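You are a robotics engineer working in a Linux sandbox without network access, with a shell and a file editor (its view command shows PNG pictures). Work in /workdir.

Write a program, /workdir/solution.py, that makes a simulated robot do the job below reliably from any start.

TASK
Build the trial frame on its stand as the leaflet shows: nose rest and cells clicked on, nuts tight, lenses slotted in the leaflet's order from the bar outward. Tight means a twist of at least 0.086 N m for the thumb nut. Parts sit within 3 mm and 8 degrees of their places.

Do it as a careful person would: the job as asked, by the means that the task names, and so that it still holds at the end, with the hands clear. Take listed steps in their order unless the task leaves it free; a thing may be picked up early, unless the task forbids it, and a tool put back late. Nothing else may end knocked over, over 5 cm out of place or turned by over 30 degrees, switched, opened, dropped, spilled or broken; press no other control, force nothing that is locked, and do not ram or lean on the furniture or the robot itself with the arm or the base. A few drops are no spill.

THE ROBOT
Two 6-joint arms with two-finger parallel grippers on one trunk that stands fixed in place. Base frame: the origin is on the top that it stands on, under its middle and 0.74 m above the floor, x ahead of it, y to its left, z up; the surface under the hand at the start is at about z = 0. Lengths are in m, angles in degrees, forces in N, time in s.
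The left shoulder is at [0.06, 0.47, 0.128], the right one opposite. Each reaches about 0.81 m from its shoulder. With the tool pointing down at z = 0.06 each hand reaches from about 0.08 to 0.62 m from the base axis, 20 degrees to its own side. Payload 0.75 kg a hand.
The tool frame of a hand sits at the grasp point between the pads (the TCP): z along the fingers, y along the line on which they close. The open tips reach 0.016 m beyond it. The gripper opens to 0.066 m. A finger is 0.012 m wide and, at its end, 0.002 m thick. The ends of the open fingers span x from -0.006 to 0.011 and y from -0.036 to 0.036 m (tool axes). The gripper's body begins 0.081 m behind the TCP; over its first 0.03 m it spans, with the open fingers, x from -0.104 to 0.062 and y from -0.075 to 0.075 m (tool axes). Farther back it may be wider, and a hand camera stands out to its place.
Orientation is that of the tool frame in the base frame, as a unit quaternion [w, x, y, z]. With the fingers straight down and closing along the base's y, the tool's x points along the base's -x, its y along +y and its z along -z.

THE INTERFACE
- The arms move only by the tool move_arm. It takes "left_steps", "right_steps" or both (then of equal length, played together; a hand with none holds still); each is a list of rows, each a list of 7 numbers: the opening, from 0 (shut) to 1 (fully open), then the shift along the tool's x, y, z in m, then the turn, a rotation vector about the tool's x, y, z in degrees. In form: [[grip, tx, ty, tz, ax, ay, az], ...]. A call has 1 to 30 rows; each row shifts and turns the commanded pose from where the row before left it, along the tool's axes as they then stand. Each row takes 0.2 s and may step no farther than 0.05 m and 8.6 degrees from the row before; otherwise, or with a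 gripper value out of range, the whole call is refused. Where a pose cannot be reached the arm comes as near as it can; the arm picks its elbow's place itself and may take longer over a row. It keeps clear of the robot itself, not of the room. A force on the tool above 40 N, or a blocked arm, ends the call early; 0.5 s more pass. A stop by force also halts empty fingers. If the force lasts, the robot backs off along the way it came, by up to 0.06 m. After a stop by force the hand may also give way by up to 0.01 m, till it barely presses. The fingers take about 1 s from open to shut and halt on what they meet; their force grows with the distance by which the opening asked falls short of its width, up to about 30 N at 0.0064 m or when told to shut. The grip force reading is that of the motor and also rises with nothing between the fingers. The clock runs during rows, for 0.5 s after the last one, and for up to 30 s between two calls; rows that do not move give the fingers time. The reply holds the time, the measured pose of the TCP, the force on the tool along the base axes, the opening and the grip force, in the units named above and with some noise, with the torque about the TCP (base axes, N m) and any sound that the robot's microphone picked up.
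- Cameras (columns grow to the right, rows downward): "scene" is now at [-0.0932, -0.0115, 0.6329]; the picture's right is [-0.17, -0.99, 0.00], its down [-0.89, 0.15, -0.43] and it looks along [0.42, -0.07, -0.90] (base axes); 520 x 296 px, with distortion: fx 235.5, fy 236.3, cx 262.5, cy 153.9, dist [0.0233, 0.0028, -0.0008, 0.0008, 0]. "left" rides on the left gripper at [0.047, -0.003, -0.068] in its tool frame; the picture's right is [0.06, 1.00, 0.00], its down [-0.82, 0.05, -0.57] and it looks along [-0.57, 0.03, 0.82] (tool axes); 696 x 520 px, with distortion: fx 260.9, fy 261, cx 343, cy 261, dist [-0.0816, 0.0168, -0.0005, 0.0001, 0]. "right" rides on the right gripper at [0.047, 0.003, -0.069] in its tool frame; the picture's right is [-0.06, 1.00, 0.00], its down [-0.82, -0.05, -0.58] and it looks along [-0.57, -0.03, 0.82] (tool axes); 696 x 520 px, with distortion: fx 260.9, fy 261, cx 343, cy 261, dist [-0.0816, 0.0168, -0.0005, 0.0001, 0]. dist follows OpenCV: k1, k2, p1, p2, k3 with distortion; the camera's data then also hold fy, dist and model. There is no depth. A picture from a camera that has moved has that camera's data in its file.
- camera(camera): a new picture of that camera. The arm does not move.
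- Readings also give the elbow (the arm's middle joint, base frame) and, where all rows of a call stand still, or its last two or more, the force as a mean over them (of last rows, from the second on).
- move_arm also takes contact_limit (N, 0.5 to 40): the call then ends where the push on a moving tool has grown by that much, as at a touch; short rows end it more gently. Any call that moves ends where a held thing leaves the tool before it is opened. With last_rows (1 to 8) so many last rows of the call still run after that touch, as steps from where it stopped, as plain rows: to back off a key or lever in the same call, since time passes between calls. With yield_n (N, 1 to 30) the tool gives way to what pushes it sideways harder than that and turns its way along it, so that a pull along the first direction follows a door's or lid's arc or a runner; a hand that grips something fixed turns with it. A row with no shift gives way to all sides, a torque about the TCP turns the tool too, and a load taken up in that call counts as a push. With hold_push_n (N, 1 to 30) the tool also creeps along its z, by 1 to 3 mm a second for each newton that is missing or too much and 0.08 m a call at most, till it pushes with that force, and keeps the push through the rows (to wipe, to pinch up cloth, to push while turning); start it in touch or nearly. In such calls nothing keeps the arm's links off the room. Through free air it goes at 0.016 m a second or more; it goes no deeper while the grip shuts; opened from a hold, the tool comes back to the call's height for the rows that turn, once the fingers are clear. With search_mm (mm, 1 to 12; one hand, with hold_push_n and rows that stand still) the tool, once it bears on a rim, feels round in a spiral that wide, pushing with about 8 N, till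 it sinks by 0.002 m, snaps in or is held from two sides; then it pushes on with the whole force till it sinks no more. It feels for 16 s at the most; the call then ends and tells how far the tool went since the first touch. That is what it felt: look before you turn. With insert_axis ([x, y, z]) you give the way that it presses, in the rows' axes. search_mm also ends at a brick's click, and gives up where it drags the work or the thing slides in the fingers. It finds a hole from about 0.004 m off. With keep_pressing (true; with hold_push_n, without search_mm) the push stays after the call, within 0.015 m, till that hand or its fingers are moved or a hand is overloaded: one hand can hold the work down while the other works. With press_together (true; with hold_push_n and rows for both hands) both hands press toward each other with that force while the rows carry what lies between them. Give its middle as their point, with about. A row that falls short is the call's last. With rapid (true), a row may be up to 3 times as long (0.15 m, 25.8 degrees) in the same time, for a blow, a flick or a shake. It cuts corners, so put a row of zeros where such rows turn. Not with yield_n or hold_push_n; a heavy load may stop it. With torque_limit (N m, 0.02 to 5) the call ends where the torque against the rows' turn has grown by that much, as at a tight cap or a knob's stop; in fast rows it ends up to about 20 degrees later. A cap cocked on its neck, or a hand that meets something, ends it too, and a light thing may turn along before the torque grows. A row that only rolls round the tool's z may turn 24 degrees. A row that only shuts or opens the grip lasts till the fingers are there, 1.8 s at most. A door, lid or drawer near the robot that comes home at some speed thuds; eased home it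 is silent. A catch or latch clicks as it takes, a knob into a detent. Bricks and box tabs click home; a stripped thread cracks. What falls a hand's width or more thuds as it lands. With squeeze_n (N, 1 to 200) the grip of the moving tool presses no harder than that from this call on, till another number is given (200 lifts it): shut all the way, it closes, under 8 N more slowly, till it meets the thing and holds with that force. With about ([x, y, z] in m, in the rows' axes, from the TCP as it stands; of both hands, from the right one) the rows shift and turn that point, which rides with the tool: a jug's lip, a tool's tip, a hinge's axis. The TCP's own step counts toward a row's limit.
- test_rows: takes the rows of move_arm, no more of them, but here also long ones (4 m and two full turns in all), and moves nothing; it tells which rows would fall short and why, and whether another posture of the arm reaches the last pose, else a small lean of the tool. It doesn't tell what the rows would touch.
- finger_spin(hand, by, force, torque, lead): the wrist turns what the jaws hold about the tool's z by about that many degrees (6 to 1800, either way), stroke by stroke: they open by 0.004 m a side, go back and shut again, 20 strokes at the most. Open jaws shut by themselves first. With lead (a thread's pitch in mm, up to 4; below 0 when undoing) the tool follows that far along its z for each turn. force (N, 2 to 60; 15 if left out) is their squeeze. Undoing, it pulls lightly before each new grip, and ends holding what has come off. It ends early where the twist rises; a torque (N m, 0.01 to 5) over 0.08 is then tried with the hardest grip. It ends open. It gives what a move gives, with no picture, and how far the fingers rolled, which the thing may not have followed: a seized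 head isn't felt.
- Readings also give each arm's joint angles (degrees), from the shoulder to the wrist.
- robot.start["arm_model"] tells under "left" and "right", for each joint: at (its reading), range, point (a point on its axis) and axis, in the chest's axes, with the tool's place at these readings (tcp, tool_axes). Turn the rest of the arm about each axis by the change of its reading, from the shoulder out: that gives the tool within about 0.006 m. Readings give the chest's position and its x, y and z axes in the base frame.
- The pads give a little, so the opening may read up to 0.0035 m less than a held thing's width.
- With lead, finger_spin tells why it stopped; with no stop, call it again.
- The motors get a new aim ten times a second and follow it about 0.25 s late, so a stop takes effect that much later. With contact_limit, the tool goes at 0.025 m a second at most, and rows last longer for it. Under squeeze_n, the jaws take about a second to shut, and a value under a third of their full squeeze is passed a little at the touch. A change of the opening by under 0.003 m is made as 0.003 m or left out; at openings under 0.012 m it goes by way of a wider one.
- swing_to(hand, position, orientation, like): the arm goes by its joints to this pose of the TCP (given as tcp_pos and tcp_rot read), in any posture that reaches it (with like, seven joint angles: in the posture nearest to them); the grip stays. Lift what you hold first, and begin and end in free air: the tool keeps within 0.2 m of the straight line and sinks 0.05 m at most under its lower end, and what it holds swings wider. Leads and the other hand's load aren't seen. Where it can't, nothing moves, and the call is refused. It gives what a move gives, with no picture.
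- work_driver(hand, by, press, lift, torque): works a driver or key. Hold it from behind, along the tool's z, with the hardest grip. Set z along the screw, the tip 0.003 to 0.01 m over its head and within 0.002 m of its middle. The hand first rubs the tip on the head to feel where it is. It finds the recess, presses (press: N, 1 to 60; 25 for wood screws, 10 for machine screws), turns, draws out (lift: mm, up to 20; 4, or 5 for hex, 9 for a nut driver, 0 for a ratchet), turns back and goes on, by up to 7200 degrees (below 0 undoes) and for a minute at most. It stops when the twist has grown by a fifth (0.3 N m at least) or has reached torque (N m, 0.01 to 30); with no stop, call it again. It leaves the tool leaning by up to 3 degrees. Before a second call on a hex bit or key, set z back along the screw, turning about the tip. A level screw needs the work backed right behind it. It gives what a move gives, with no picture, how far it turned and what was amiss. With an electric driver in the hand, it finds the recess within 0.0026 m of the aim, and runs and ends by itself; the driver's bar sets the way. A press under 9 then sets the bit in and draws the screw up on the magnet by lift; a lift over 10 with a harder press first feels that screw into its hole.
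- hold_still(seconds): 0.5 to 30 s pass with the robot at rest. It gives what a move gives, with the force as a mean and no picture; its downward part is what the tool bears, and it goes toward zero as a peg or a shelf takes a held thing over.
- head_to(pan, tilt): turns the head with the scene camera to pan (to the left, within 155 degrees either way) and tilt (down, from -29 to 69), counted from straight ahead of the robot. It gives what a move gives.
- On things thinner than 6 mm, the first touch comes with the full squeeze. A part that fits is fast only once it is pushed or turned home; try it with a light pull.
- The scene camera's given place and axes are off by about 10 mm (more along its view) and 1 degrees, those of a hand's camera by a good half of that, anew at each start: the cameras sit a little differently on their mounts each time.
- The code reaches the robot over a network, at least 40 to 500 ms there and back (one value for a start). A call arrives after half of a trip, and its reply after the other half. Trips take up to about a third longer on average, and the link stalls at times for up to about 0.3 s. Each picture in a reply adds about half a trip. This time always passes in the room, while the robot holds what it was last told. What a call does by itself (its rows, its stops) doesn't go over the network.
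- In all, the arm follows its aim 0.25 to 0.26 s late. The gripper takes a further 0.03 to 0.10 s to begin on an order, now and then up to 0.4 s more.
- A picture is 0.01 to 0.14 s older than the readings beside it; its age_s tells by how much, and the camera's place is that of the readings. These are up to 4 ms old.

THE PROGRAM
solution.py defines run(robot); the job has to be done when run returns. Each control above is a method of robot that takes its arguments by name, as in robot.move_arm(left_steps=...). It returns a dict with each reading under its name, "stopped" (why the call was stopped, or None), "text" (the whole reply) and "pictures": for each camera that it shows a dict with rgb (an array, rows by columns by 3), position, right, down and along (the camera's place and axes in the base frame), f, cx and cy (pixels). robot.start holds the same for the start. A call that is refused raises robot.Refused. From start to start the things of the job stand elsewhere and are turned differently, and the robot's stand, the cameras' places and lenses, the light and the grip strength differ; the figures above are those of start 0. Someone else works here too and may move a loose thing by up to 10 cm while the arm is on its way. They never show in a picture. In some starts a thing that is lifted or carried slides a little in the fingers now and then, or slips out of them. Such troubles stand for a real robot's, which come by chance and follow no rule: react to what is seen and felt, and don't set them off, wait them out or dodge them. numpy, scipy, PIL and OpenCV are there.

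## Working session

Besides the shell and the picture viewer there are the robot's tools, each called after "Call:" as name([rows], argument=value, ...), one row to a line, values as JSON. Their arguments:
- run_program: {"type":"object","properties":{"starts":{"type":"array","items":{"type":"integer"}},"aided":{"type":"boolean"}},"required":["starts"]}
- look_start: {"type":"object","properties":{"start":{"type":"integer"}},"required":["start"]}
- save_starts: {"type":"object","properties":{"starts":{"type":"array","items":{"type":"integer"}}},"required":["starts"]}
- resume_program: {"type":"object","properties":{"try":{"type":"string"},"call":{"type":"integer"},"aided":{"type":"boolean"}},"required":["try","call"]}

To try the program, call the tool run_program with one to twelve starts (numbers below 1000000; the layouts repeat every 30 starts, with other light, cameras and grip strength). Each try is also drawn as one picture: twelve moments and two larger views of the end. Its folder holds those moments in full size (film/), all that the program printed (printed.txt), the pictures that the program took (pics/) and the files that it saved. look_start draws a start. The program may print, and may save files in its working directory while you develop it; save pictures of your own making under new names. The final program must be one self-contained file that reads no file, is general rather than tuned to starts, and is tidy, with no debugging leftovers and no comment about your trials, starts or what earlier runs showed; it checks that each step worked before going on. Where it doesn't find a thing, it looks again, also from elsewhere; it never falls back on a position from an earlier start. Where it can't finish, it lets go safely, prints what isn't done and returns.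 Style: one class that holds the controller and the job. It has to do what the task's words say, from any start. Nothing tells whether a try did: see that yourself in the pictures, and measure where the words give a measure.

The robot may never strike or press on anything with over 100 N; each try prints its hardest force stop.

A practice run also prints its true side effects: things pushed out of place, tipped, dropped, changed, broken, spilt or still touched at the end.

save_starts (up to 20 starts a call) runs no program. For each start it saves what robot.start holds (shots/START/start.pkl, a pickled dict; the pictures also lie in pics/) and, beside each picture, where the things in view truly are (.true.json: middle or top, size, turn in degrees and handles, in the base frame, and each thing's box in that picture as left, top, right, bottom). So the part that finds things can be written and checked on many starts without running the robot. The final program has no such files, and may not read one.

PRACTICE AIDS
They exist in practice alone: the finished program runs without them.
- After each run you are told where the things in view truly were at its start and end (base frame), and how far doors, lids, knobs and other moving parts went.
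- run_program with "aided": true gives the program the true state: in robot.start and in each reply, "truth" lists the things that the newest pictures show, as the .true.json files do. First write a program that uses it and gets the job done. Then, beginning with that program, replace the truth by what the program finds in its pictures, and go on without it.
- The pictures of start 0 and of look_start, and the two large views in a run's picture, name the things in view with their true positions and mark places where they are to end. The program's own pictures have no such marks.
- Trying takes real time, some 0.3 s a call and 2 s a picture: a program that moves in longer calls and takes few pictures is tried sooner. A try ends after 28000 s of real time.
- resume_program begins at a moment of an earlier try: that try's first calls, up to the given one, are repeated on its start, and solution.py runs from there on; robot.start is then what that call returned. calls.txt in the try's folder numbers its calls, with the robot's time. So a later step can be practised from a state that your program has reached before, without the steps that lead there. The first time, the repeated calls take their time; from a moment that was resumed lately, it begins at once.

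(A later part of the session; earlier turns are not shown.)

```bash
cd /workdir && ls && wc -l src/*.py && cat build.sh final.sh
```

```text
build.sh
c.sh
dev.py
ev.sh
final.sh
ins.py
lg.sh
lib.py
my
nl.sh
old
pics
rp.py
runs
shots
solution.py
src
st.sh
start0
t1.py
t2.py
t3.py
t4.py
t5.py
t6.py
t7.py
t8.py
t9.py
tr.py
v.py
x_exp.py
x_log.py
x_survey.py
x_trim.py
   240 src/a_geom.py
   104 src/b_models.py
   329 src/c_vision.py
   190 src/d_arms.py
   167 src/e_things.py
   267 src/f_control.py
   186 src/g_look.py
   117 src/h_travel.py
   247 src/i_find.py
   193 src/j_plan.py
   426 src/k_hands.py
   138 src/l_job.py
     4 src/m_run.py
  2608 total
#!/bin/bash
# build.sh [extra dev files]: concatenates the sources into solution.py
cd /workdir; cat src/[a-z]_*.py "$@" > solution.py; python -c "import ast;ast.parse(open('solution.py').read())"; wc -l solution.py
#!/bin/bash
# the final program: the sources without the dev notes
cd /workdir; cat src/[a-z]_*.py | grep -v '^ *self\.note(' > solution.py; python -c "import ast;ast.parse(open('solution.py').read())"; wc -l solution.py; grep -n 'note' solution.py
```

```bash
cd /workdir && cat src/g_look.py
```

```text
    # -- Looking ---------------------------------------------------------------------------------

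    def snap(self, arm, picture=None):
        """A new view through a hand's camera."""
        if picture is None:
            picture = self.robot.camera(camera=arm.name)['pictures'][arm.name]
        view = make_view(picture, arm.white)
        view.arm, view.pose = arm, self.place_of(arm.camera)
        own = [PALM.solids[0]] + [s for piece in FINGERS + [FINGER_ROOT] for s in both_fingers(piece, arm.opening)]
        mask_out(view, [carry(inv(arm.camera.local), solid) for solid in own])
        other = self.other(arm)
        frames = links(other.name, other.q, other.errors)
        view.hand = [(PALM, frames[6]), (FOREARM, frames[3])] + [
            (FINGER, frames[6] @ np.diag((1, side, 1, 1)) @ pose((0, other.opening / 2, 0))) for side in (1, -1)]
        return view

    def sight(self, view, thing, place):
        """A view with all that may hide a thing in it, if the thing is at that place."""
        back = inv(view.pose)
        middle = carry(back @ place, thing.shape.middle)
        others = []
        for shape, where in view.hand + [(t.shape, self.place_of(t)) for t in self.things
                                         if t is not thing and t.state != 'unseen']:
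            centre = carry(back @ where, shape.middle)
            along = np.clip(centre @ middle / (middle @ middle), 0, 1)
            if np.linalg.norm(centre - along * middle) < shape.radius + thing.shape.radius:
                others.append((shape, back @ where))
        return view, others

    def fit(self, view, thing, leeway=12, place=None, spread=np.zeros(6)):
        """Fit a thing in the newest view of a camera, near where the filter has it or near a place."""
        view.pose = self.place_of(view.arm.camera)
        place = self.place_of(thing) if place is None else place
        moves = adjoint(inv(place)) @ (self.motion_of(thing if thing.state != 'unseen' else None)
                                       - self.motion_of(view.arm.camera))
        cov = moves @ self.cov @ moves.T + self.doubt(thing, spread, place) + 1e-6 * np.eye(6)
        return align([self.sight(view, thing, place)], thing.shape, place, cov, leeway)

    def accept(self, view, thing, fit, gate=math.inf):
        """Take a fit into the filter, allowing for what is not exact in the shapes and the lens."""
        ray = thing.shape.middle - (inv(fit.place) @ view.pose)[:3, 3]
        far, size = np.linalg.norm(ray), thing.shape.radius
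        side = 0.1 + far / 1200
        turn = side / size / RAD
        floor = scatter(pose(thing.shape.middle, pointing(ray, (0.6, 0.7, 0.4))),
                        (side, side, side * max(1.5, far / size), 2 * turn, 2 * turn, turn))
        taken = self.fuse(thing, view.arm.camera, fit, floor, gate)
        view.pose = self.place_of(view.arm.camera)
        return taken

    def shift_to(self, view, thing, fit, spread):
        """A thing is found somewhere else than where it was."""
        self.put(thing, thing.parent, fit.prior, 'loose' if thing.state == 'unseen' else thing.state)
        self.loosen(thing, spread)
        self.accept(view, thing, fit)

    def calibrate(self, arm, picture=None):
        """Find how a camera sits on its hand from the look of the fingers."""
        view = self.snap(arm, picture)
        mask_out(view, [])
        arm.shape = make_shape({'dark': [s for piece in FINGERS for s in both_fingers(piece, arm.opening)]})
        if self.cov[arm.camera.at, arm.camera.at].trace() > 10:
            given, trials = arm.camera.local, []
            for shift in itertools.product((0, -7, 7), (0,), (0, -9, 9), (0,), (0,), (0,)):
                arm.camera.local = nudge(given, np.array(shift))
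                fit = self.fit(view, arm, 60)
                trials.append((fit.support, (inv(fit.place) @ view.pose)[:3, 3].tolist()))
            arm.camera.local = pose(max(trials)[1], given[:3, :3])
        fit = self.fit(view, arm, 6)
        if fit.support > 0.35:
            self.accept(view, arm, fit)
        return fit

    def in_view(self, view, thing):
        """The share of a thing that lies in the clear part of a view."""
        cloud = thing.shape.cloud[::1 + len(thing.shape.cloud) // 200]
        points = carry(inv(view.pose) @ self.place_of(thing), cloud)
        return np.mean(sample(view.clear, project(view, points)) * (points[:, 2] > 15))

    def plate_fit(self, view, plate):
        """The best fit of the stand or a board anywhere in a view, or None."""
        material, half = PLATES[plate.model]
        fits = [self.fit(view, plate, 12, spot @ turn_z(quarter), (15, 15, 0, 0, 0, 6))
                for spot in plate_spots(view, material, half, 2)
                for quarter in range(0, 360, 90 if half[0] == half[1] else 180)]
        best = max((f for f in fits if f.count > 300 and f.support > 0.5), key=upright_support, default=None)
        return best if best and upright_support(best) > 0.35 else None

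    def find_plates(self, view, wanted):
        """Search a view for plates, the plainest first; what stands on one is taken to have moved with it."""
        seen = []
        while True:
            fits = [(plate, self.plate_fit(view, plate)) for plate in wanted if plate not in seen]
            fits = [(plate, fit) for plate, fit in fits if fit]
            if not fits:
                return seen
            plate, fit = max(fits, key=lambda f: f[1].support * min(f[1].count, 450))
            if plate.state == 'unseen' or not self.accept(view, plate, fit, 30):
                self.shift_to(view, plate, fit, (60, 60, 0, 0, 0, 20))
            seen.append(plate)

    def track_plate(self, view, plate):
        """Follow a plate that may have been nudged, from a hand that may be a little off; tells whether it shows."""
        self.loosen(plate, (0.15, 0.15, 0, 0, 0, 0.05))
        near = self.fit(view, plate)
        far = self.fit(view, plate, spread=(3, 3, 2, 0.7, 0.7, 1)) if near.count > 200 else near
        plain = near.support > 0.45 + 15 / (near.count + 1) and near.count > 70 + near.reach ** 2
        if plain and near.support > far.support - 0.04 and self.accept(view, plate, near, 30):
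            return True
        if far is near or far.support < 0.45 + 30 / (far.count + 1):
            return False
        tool = np.arange(view.arm.at.stop - 6, view.arm.at.stop)
        self.cov[tool, tool] += 4 * ERROR_SPREAD[-6:] ** 2
        self.loosen(plate, (3, 3, 0, 0, 0, 1))
        return self.accept(view, plate, far, 40)

    def tipped(self, view, plate):
        """Whether a view shows a plate lifted at one side."""
        fit = self.fit(view, plate, 30, lifted(self.place_of(plate), 6), (4, 4, 8, 5, 5, 3))
        return fit.support > 0.6 and fit.count > 300 and angle_between(fit.place[:3, 2], EZ) > 2

    def track_plates(self, view):
        """Follow the stand and the boards in a new view; gives those that it shows."""
        seen, missing = [], [plate for plate in self.plates if plate.state == 'unseen']
        for plate in sorted((p for p in self.plates if p not in missing), key=lambda p: -self.in_view(view, p)):
            share = self.in_view(view, plate)
            if share > 0.08 and self.track_plate(view, plate):
                seen.append(plate)
            elif share > 0.3:
                missing.append(plate)
        return seen + self.find_plates(view, missing)

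    def fit_in(self, views, thing, place, spread):
        """Fit a thing in several views, whose poses are taken as they are."""
        return align([self.sight(view, thing, place) for view in views], thing.shape, place,
                     self.doubt(thing, spread, place))

    def vacant(self, thing, place, leeway):
        """Whether a thing could be at a place without being inside another."""
        points, middle = carry(place, thing.shape.cloud[::3]), carry(place, thing.shape.middle)
        if any(np.linalg.norm(blank - middle[:2]) < 10 for blank in thing.blanks):
            return False
        for other in self.things:
            if other is not thing and other.state != 'unseen':
                back = inv(self.place_of(other))
                apart = np.linalg.norm(carry(back, middle) - other.shape.middle)
                twin = other.kind == thing.kind and apart < (6 if other.state == 'placed' else 13)
                if twin or depth_in(other.shape, carry(back, points)).max() > leeway:
                    return False
        return True

    def homes_of(self, thing):
        board, places = HOMES[thing.kind]
        board = next(plate for plate in self.plates if plate.name == board)
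        return [self.place_of(board) @ place for place in places]

    def rests_of(self, thing):
        """The ways in which a thing may lie: on a level top, or astray on its holder."""
        astray = [pose(home[:3, 3] * EZ - thing.shape.middle * (1, 1, 0)) for home in HOMES[thing.kind][1][:1]]
        return [resting_pose(thing.shape, unit(up)) for up in RESTS[thing.kind]] + astray

    def over(self, plate, points):
        return np.all(np.abs(carry(inv(self.place_of(plate)), points)[..., :2]) < PLATES[plate.name][1], -1)

    def floor_under(self, points):
        """The height of the bench or the plate under each of some points."""
        return PLATE_TOP * np.any([self.over(plate, points) for plate in self.plates], 0)

    def likeliest(self, thing, fits):
        """The best of some fits, or None. One that sinks into what it lies on is marked down."""
        def worth(fit):
            hull = carry(fit.place, thing.shape.hull)
            return merit(fit) - 0.16 * ramp((self.floor_under(hull) - hull[:, 2]).max(), 0.8, 2.8)

        return max(filter(None, fits), key=worth, default=None)

    def best_fit(self, views, thing, places, spread):
        fits = [self.fit_in(views, thing, place, spread) for place in places if self.vacant(thing, place, 4.5)]
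        return self.likeliest(thing, [fit for fit in fits if fit.count > 30 and self.vacant(thing, fit.place, 3)])

    def sweep_for(self, views, thing, low, high):
        """The best fit of a thing that lies loose between two corners."""
        edges = [edge_maps(view, [outline(view, t.shape, inv(view.pose) @ self.place_of(t), step=1.5)
                                  for t in self.things if t is not thing and t.state != 'unseen']) for view in views]
        places = sweep(views, edges, thing.shape, self.rests_of(thing), low, high, 24)
        return self.best_fit(views, thing, places, UNSURE)
```

```bash
cd /workdir && cat src/k_hands.py
```

```text
    # -- Handling the parts ----------------------------------------------------------------------

    def hover(self, arm, tool):
        """Travel to straight above a pose, with the hand and its load over the top of things."""
        height = max(30, CEILING - 10 - carry(tool, self.extent(arm))[:, 2].min())
        self.travel(arm, self.posture(arm, lifted(tool, height)))

    def glide(self, arm, tool, pace=12.0):
        self.follow(arm, self.line_to(arm, tool), pace)

    def back_off(self, arm, direction, distance):
        """Move away from something, first along the fingers if they are empty, whatever the commanded pose is."""
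        first = self.place_of(arm) @ pose((0, 0, 0 if arm.load else -10))
        self.move(arm, self.line_to(arm, first, pose((distance - 10 * (not arm.load)) * direction) @ first), 10, learn=False)

    def see(self, arm, thing, *others):
        """Look at a part or a plate that has to show, and to be where it was; so has the hand's load."""
        def middle(node):
            return inv(self.place_of(arm)) @ self.place_of(node) @ pose(node.shape.middle)

        before = {node: middle(node) for node in (thing, arm.load) if node}
        view = self.look(arm, thing, *others)
        for node, was in before.items():
            # The fingers' opening vouches for a lens, which is seen edge on, and for a part that shows poorly.
            felt = node is arm.load and (node.kind == 'lens' or node.reviews) and abs(arm.opening - arm.bite) < 0.7
            if not felt and not {node, *self.riders(node)} & set(view.seen):
                node.examined = False
                raise Setback(f'the {node.name} does not show')
            shift, turn = np.linalg.norm(np.split(gap(middle(node), was), 2), axis=1)
            if shift > 12 or (turn > 12 and node.kind != 'nut'):
                raise Setback(f'the {node.name} has moved')
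        return view

    def approach(self, arm, target, along, keys, things, tolerance, aside=np.zeros(3), start=16):
        """Bring the tool exactly to a pose from a little way off, looking on the way. The target gives that pose."""
        def before(distance, share=0):
            return pose(share * aside - distance * along) @ target()

        for attempt in range(4):
            trim = arm.trim if attempt else np.zeros(6)
            away = gap(target(), self.place_of(arm))[:3] @ along
            self.follow(arm, self.line_to(arm, before(max(start, away - 12), 1), before(start, 1)), 10)
            arm.trim = trim
            for distance in range(start - 6, 15, -6):
                self.check(arm, self.inch(arm, before(distance, 1), keys.mean(0), along))
            if attempt == 0:
                self.see(arm, *things)
            for distance, share in (12, 0.3), (8.5, 0), (5.5, 0), (2.5, 0), (0, 0):
                self.check(arm, self.inch(arm, before(distance, share), keys.mean(0), along))
            if arm.load and attempt < 2:
                self.see(arm, *things)
            if np.linalg.norm(self.aside(arm, target(), keys, along), axis=1).max() < tolerance + 0.25 * attempt:
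                return
        raise Setback(f'the {arm.name} hand does not come into line')

    def lower(self, arm, tool, key, depth, up=EZ):
        """Go on down to some depth below a pose, or till the hand bears on something or a clip snaps.

        Gives how high above the pose the key point of the tool stays.
        """
        def height(place):
            return (carry(place, key) - carry(tool, key)) @ up

        asked, here = height(links(arm.name, arm.wanted, arm.errors)[-1]), height(self.place_of(arm))
        free, self.touched = arm.force, True
        while here > 0.4 - depth and asked > here - 9 and 'snap' not in self.heard:
            asked -= np.clip(here + depth, 0.8, 3)
            stopped = self.inch(arm, pose(asked * up) @ tool, key, -up)
            last, here = here, height(self.place_of(arm))
            self.note('lower', float(asked), float(here), arm.force, FrameBuilder.aside(self, arm, tool, key[None], up)[0])
            if stopped or ((arm.force - free) @ up > 6 and last - here < 0.8):
                break
        return here

    def press(self, arm, key, most, travel):
        """Press straight down ever harder, till a clip snaps or the hand has sunk by some way or slides aside."""
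        start, lead = carry(self.place_of(arm), key), yielding(arm.name, arm.q, key, -EZ)
        rest = arm.q + drag(arm.q, np.sign(lead) * (0, 1, 1, 0, 0, 0)) + arm.bias[1]
        for push in range(4, 70, 4):
            shift = carry(self.place_of(arm), key) - start
            self.note('press', shift, float(arm.force[2]))
            if ('snap' in self.heard or not arm.sure or arm.force[2] > most
                    or shift[2] < -travel or np.linalg.norm(shift[:2]) > 2.5):
                break
            self.send(arm, [rest + push * lead])

    def take_hold(self, arm, thing, grasp):
        """Shut the fingers on a part, which they turn and centre between them."""
        self.set_grip(arm, 0)
        if not max(0.8, grasp.width - 4.5) < arm.opening < grasp.width + 1.5:
            raise Setback(f'the {thing.name} is not between the fingers as it should be')
        local, pinch = inv(self.place_of(arm)) @ self.place_of(thing), carry(grasp.tool, BITE)
        axis = local[:3, :3] @ grasp.tool[:3, 1]
        turned = rot(unit(np.cross(axis, EY)) * angle_between(axis, EY)) @ local[:3, :3]
        local = pose(carry(local, pinch) * (1, 0, 1), turned) @ pose(-pinch)
        self.put(thing, arm, self.place_of(arm) @ local, 'held')
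        self.loosen(thing, (1, 0.4, 1, 1, 3, 1.5))
        arm.load, arm.bite = thing, arm.opening
        thing.width, thing.examined, thing.reviews = grasp.width, True, 0
        for rider in self.riders(thing):
            rider.examined = False

    def let_go(self, arm, opening):
        self.relax(arm)
        arm.load = None
        self.set_grip(arm, opening)
        self.back_off(arm, EZ, 35)

    def pick(self, arm, thing, grasp, turn, opening):
        def target():
            return self.place_of(thing) @ grasp.tool

        self.lay(thing, self.place_of(thing) @ turn)
        thing.failed.append((arm, grasp))
        arm.grip = opening / 66
        self.hover(arm, target())
        self.see(arm, thing)
        points = self.obstacles(thing, target()[:3, 3])
        narrow = [z for z in range(16, 60, 6) if self.clearance(points, lifted(target(), z), opening, opening) < 4]
        self.approach(arm, lambda: lifted(target(), 2), -EZ, BITE[None], [thing], 1.2, start=max([4, *narrow]) + 12)
        thing.examined = False
        # Where the fingertips have to come close to the top that the part lies on, they feel for that top.
        spare = self.headroom(target(), opening)
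        if self.lower(arm, target(), BITE, 3 if spare < 1 else 0) > 3:
            raise Setback(f'the fingers do not get down beside the {thing.name}')
        self.relax(arm)
        plate, foot = thing.parent, self.place_of(arm)
        self.take_hold(arm, thing, grasp)
        self.back_off(arm, EZ, 25)
        view = self.see(arm, thing)
        if plate and plate not in view.seen and self.tipped(view, plate):
            self.glide(arm, foot, 4)
            self.lay(thing, self.place_of(thing))
            self.let_go(arm, opening)
            thing.examined = False
            raise Setback(f'the {thing.name} sticks to the {plate.name}')
        thing.failed.pop()

    def hand_over(self, thing, grasp, place):
        giver = thing.parent
        taker = self.other(giver)

        def target():
            return self.place_of(thing) @ grasp.tool

        self.travel(giver, joints_for(giver.name, place @ inv(thing.local), giver.errors))
        self.loosen(thing, CARRIED)
        self.see(giver, thing)
        taker.grip = min(66, grasp.width + 12) / 66
        self.travel(taker, joints_for(taker.name, target() @ pose((0, 0, -STAND_OFF)), taker.errors), beside=True)
        width = thing.width
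        try:
            self.see(taker, thing)
            self.glide(taker, target() @ pose((0, 0, -40)))
            self.see(taker, thing)
            self.approach(taker, target, target()[:3, 2], BITE[None], [thing], 1.2)
            self.take_hold(taker, thing, grasp)
        except Setback:
            thing.failed.append((taker, grasp))
            self.set_grip(taker, grasp.width + 12)
            self.back_off(taker, -self.place_of(taker)[:3, 2], STAND_OFF / 2)
            raise
        giver.load = None
        self.set_grip(giver, width + 10)
        self.back_off(giver, -self.place_of(giver)[:3, 2], STAND_OFF)
        self.see(taker, thing)

    def lay_down(self, arm, thing, place):
        """Put a part down on the bench, to take it anew."""
        def target():
            return place @ inv(thing.local)

        self.hover(arm, target())
        self.loosen(thing, CARRIED)
        self.see(arm, thing)
        self.glide(arm, lifted(target(), 9))
        self.lower(arm, target(), BITE, 4)
        self.lay(thing, place)
        self.let_go(arm, thing.width + 12)
        thing.examined = thing in self.look(arm, thing).seen

    def set_aside(self, arm):
        """Put down on a bare spot, by feel, what a hand holds in a way that is not known or of no use."""
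        thing = arm.load
        self.over_bare_spot(arm)
        tool = lifted(self.place_of(arm), 19 - self.place_of(arm)[2, 3])
        self.glide(arm, lifted(tool, min(2 * thing.shape.radius, CEILING - 30)))
        self.lower(arm, tool, BITE, 0)
        self.lose(thing)
        self.let_go(arm, thing.width + 20)

    # -- Fitting the parts -----------------------------------------------------------------------

    def see_seat(self, arm, thing):
        """Look at the place where a part goes. The bar is free to roll a little in its pockets."""
        bar = self.parts[0]
        if thing is bar:
            self.see(arm, self.stand)
            return
        self.loosen(bar, (0.1, 0.2, 0, 1.5, 0, 0))
        view = self.see(arm, self.stand, thing.base, bar, thing)
        sound = self.seated(bar) if bar in view.seen else self.fit(view, bar).count < 200
        if self.touched and not sound:
            bar.examined = self.touched = False
            raise Setback('the bar is not as it was')

    def rises(self, thing, place=None):
        """How high each of the spots on top of a part stands above where it belongs."""
        tops, place = SEATS[thing.kind].tops, self.place_of(thing) if place is None else place
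        return (carry(inv(self.goal_of(thing)) @ place, tops) - tops)[:, 2]

    def height_of(self, thing):
        """How high a part stands on its seat: a nut by the turns that it has left, any other by its looks."""
        return thing.run * NUT_LEAD if thing.kind == 'nut' else self.rises(thing).max()

    def seated(self, thing, place=None):
        """Whether a part is down on its seat. A bar that has rolled in its pockets stands a little higher."""
        place = self.place_of(thing) if place is None else place
        shift, turn = self.misfit(thing, place)
        spare = 0.2 * abs(rotvec(inv(self.goal_of(thing)) @ place)[0]) if thing.kind == 'bar' else 0
        return np.linalg.norm(shift) < 2.6 + spare and turn < 7 and self.rises(thing, place).max() < 2.4 + spare

    def expect_seated(self, thing, height):
        self.put(thing, thing.base, self.goal_of(thing) @ pose(height * EZ), 'placed')
        self.loosen(thing, SEATS[thing.kind].play)

    def insert(self, arm, thing, offset, opening):
        """Bring the part in the hand onto its seat, or to an offset from that, and let it go."""
        seat, beside = SEATS[thing.kind], DITHER[thing.misses % len(DITHER)]
        entry, (_, back, up) = seat.entry - offset[2, 3], self.goal_of(thing)[:3, :3].T
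        hemmed_in = any(part.base is thing.base and part.state == 'placed' and part.goal[1, 3] < thing.goal[1, 3]
                        for part in self.parts)
        behind = back * (0 if hemmed_in else seat.behind)

        def target(height=0.0):
            return self.goal_of(thing) @ pose((*beside, height)) @ offset @ inv(thing.local)

        self.hover(arm, pose(behind) @ target(entry))
        self.loosen(thing, CARRIED)
        self.see_seat(arm, thing)
        keys = carry(thing.local, seat.keys)
        self.approach(arm, lambda: target(entry + 1.5), -up, keys, [self.stand, thing.base], 0.8, behind)
        height = self.lower(arm, target(), keys.mean(0), 0 if seat.drop else 3, up)
        if thing.kind == 'nut':
            self.feel_for_stud(arm, thing, target, height)
        elif height > seat.catch and 'snap' not in self.heard:
            thing.misses += 1
            raise Setback(f'the {thing.name} does not go in')
        over_seat = np.linalg.norm(carry(inv(thing.local), BITE)[:2]) < 5
        if thing.kind in CLIPS and over_seat and angle_between(self.place_of(arm)[:3, 2], -EZ) < 20:
            self.press(arm, carry(thing.local, (0, 0, 0)), 24, 3.5)
        thing.done = thing.kind in CLIPS and 'snap' in self.heard
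        thing.fitted, thing.run, thing.pushes = True, NUT_RUN, 0
        self.expect_seated(thing, 0 if thing.done else seat.left)
        self.let_go(arm, opening)
        self.check_fit(arm, thing)

    def feel_for_stud(self, arm, nut, target, height):
        """If a nut has not sunk as far as it should, try it a little aside, till it sinks.

        It is never drawn back up: once its thread has caught, the whole frame would come along.
        """
        key, axes, first = nut.local[:3, 3], self.goal_of(nut)[:3, :3], height
        for beside in PROBES if abs(first - SEATS['nut'].left) > 1.9 else ():
            shift = pose(axes[:, :2] @ beside)
            self.relax(arm)
            for lift in 2, 2.5, 1:
                self.check(arm, self.inch(arm, shift @ target(first + lift), key, -axes[:, 2]))
            if self.lower(arm, shift @ target(first - 4), key, 1, axes[:, 2]) < 1.8:
                break

    def check_fit(self, arm, thing):
        """See how a part sits once the hand has left it; where that is not plain, it is left to be examined."""
        shows = thing in self.look(arm, thing.base, thing).seen
        self.note('sits', shows, *self.misfit(thing, self.place_of(thing)), self.rises(thing))
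        if thing.kind in FASTENED:
            thing.examined = thing.done or (shows and self.in_seat(thing, self.place_of(thing)))
        else:
            thing.done = thing.done or (shows and self.seated(thing))
            thing.examined = thing.done and (thing.kind != 'side arm' or thing.pushes > 0)

    def come_down_on(self, thing, spot, key, opening, turns, upright=1, stop=3):
        """Bring a point of an empty hand to just above a spot of a part that is on its seat."""
        arm, local = self.stance(thing, spot, key, opening, turns, upright)

        def target(height=0.0):
            return self.goal_of(thing) @ pose((height + self.height_of(thing)) * EZ) @ local

        arm.grip = opening / 66
        self.hover(arm, target())
        self.see_seat(arm, thing)
        self.approach(arm, lambda: target(stop), -EZ, key[None], [self.stand, thing.base, thing], 0.8)
        return arm, target()

    def push_home(self, thing):
        """Press a part down with the shut fingers, each time a little harder."""
        rises = self.rises(thing)
        arm, tool = self.come_down_on(thing, SEATS[thing.kind].tops[rises.argmax()], TIP, 0, ANY_WAY)
        rise = self.height_of(thing)
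        rise += self.lower(arm, tool, TIP, rise + 3.5)
        thing.pushes += 1
        thing.done = abs(rise) < 2.4 and np.sum(rises > 2.4) < 2
        if thing.kind in CLIPS:
            self.press(arm, TIP, 29 + 4 * thing.pushes, rise + 3)
            thing.done = 'snap' in self.heard or (thing.done and thing.pushes > 3)
        self.expect_seated(thing, 0 if thing.done else np.clip(rise, 0, 8))
        self.relax(arm)
        self.back_off(arm, EZ, 35)
        self.check_fit(arm, thing)

    def reseat(self, bar):
        """Put an end of the bar that has ridden up on its pocket back in, without lifting the other end."""
        spot = np.array([-52, 52])[self.rises(bar).argmax()], 0, -4
        arm, tool = self.come_down_on(bar, spot, BITE, 32, [(0, 0, 0), (180, 0, 0)], stop=0)
        along = self.misfit(bar, self.place_of(bar))[0][0] * self.goal_of(bar)[:3, 0]
        tool, rise = pose(-along) @ tool, self.height_of(bar)
        bar.pushes += 1
        for opening in 20, 12, 5:
            self.set_grip(arm, opening)
        for lift in 1, 1:
            self.check(arm, self.inch(arm, lifted(tool, lift), BITE, -EZ))
        self.lower(arm, tool, BITE, rise + 1)
        self.expect_seated(bar, 0)
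        self.let_go(arm, 24)
        self.check_fit(arm, bar)
        for rider in self.riders(bar):
            rider.examined = rider.examined and rider.kind != 'side arm'

    def right_side_arm(self, thing):
        """Set right a side arm that has its nut on. If it is out of its fork, the nut is undone some turns first."""
        if self.misfit(thing, self.place_of(thing))[1] < 5:
            self.push_home(thing)
        elif thing.nut.run < 900:
            thing.examined = False
            self.spin(thing.nut, -1200, NUT_WIDTH - 5)
        else:
            self.swing_back(thing)

    def swing_back(self, thing):
        """Tip up a side arm that has swung round its stud, and bring it back over the wall of its fork."""
        swung, pinch = inv(self.goal_of(thing)) @ self.place_of(thing), (0, 55, 5.5)
        (pitch, _, angle), spot = rotvec(swung), carry(swung, pinch) - self.height_of(thing) * EZ
        arm, tool = self.come_down_on(thing, spot, BITE, 26, [(angle - 90, 0, 0), (angle + 90, 0, 0)], stop=0)
        self.set_grip(arm, 5)
        stages = [(1, tip) for tip in np.linspace(pitch, 13, 8)[1:]] + [(share, 13) for share in (0.99, 0.7, 0.4, 0.1, 0)]
        for share, tip in stages + [(0, 10), (0, 7), (0, 4), (0, 2)]:
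            at = carry(self.goal_of(thing) @ turn_z(share * angle) @ pose(turn=tip * EX), pinch)
            axes = rot((share - 1) * angle * EZ) @ tool[:3, :3]
            self.check(arm, self.inch(arm, pose(at, axes) @ pose(-BITE), BITE, EZ * (share == 1)))
        self.expect_seated(thing, 0)
        self.let_go(arm, 22)
        thing.examined, thing.impasses = False, thing.impasses + 1

    def straighten(self, cell, slots):
        """Stand the tabs of two lenses in a cell upright, by closing the fingers loosely on them from both sides."""
        spot = 0, np.mean([SLOTS[slot] for slot in slots]), -3.7
        arm, _ = self.come_down_on(cell, spot, TIP, 54, ALONG, stop=0)
        for opening in 42, 30, 21, 15.5, 30, 41:
            self.set_grip(arm, opening)
        self.back_off(arm, EZ, 35)

    def surround(self, nut, key):
        """Bring the open fingers down around a nut; gives the arm, its pose and how far it can roll back and forth.

        A push along the bar would lever the bar's other end out of its pocket. So the fingers close
        across the bar, a little inward of the nut, and the strokes are short.
        """
        def clear(angle):
            q = arm.q - SIDE[arm.name] * angle * np.eye(6)[5]
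            return abs(q[5]) < 160 and self.hand_gap(arm, q, NUT_WIDTH + 10) > 0

        arm, tool = self.come_down_on(nut, (-0.5 * np.sign(nut.goal[0, 3]), 0, 5.5), key, NUT_WIDTH + 10, ACROSS, 4)
        self.lower(arm, tool, key, 0)
        arm.way = np.zeros(6)
        self.keep_station(arm, tool)
        back, forth = (max([0, *itertools.takewhile(clear, range(5 * way, 40 * way, 5 * way))], key=abs)
                       for way in (-1, 1))
        if forth - back < 25:
            raise Setback(f'there is no room to turn the {nut.name}')
        return arm, tool, back, forth

    def keep_station(self, arm, tool):
        """Lean the joints' aims against the way that a rolling hand has crept from its pose."""
        self.note('station', carry(self.place_of(arm), 16 * EZ) - carry(tool, 16 * EZ))
        q = self.posture(arm, tool)
        arm.way = np.clip(0.8 * arm.way + 0.5 * (q - arm.q), -0.5, 0.5)
        self.send(arm, [np.r_[(q + drag(q, arm.way) + arm.offset)[:5], arm.aim[5]]])

    def leave_nut(self, arm, nut):
        self.set_grip(arm, NUT_WIDTH + 10)
        self.expect_seated(nut, self.height_of(nut))
        self.back_off(arm, EZ, 25)
        self.check_fit(arm, nut)

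    def spin(self, nut, angle, grip):
        """Run a nut down its stud by an angle, or back up, stroke by stroke."""
        arm, tool, back, forth = self.surround(nut, np.array([0.3, 0, 16]))
        count = math.ceil(abs(angle) / (forth - back))
        stroke, nut.done = angle // count, False
        self.roll(arm, (NUT_WIDTH + 10, back if angle > 0 else forth))
        for k in range(count):
            self.keep_station(arm, lifted(tool, -k * stroke * NUT_LEAD))
            nut.run -= stroke
            self.roll(arm, (grip, stroke), (grip, 0), (NUT_WIDTH + 8, -stroke))
        self.leave_nut(arm, nut)

    def tighten(self, nut):
        """Turn a nut on in small steps with the hardest grip, till the wrist feels that it is tight."""
        arm, tool, back, forth = self.surround(nut, np.array([1.7, 0, 16]))
        back, twists = max(back, -30), [0.0] * 8
        count = (min(forth, 30) - back) // 3
        for k in range(4 * count):
            if k % count == 0:
                self.roll(arm, (NUT_WIDTH + 10, -3 * count if k else back))
                self.keep_station(arm, tool)
            self.roll(arm, (0, 3))
            if not NUT_WIDTH - 4 < arm.opening < NUT_WIDTH + 2:
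                nut.examined = False
                raise Setback(f'the {nut.name} is not between the fingers')
            twists.append(-arm.torque @ links(arm.name, arm.q)[-1][:3, 2] - WRIST_FRICTION)
            nut.done = np.mean(twists[-3:]) > 1.4 * TIGHT or np.mean(twists[-8:]) > TIGHT
            if nut.done:
                break
        self.note('twists', len(twists) - 8, ' '.join(f'{t * 100:.0f}' for t in twists[8:]), arm.force)
        self.leave_nut(arm, nut)
```

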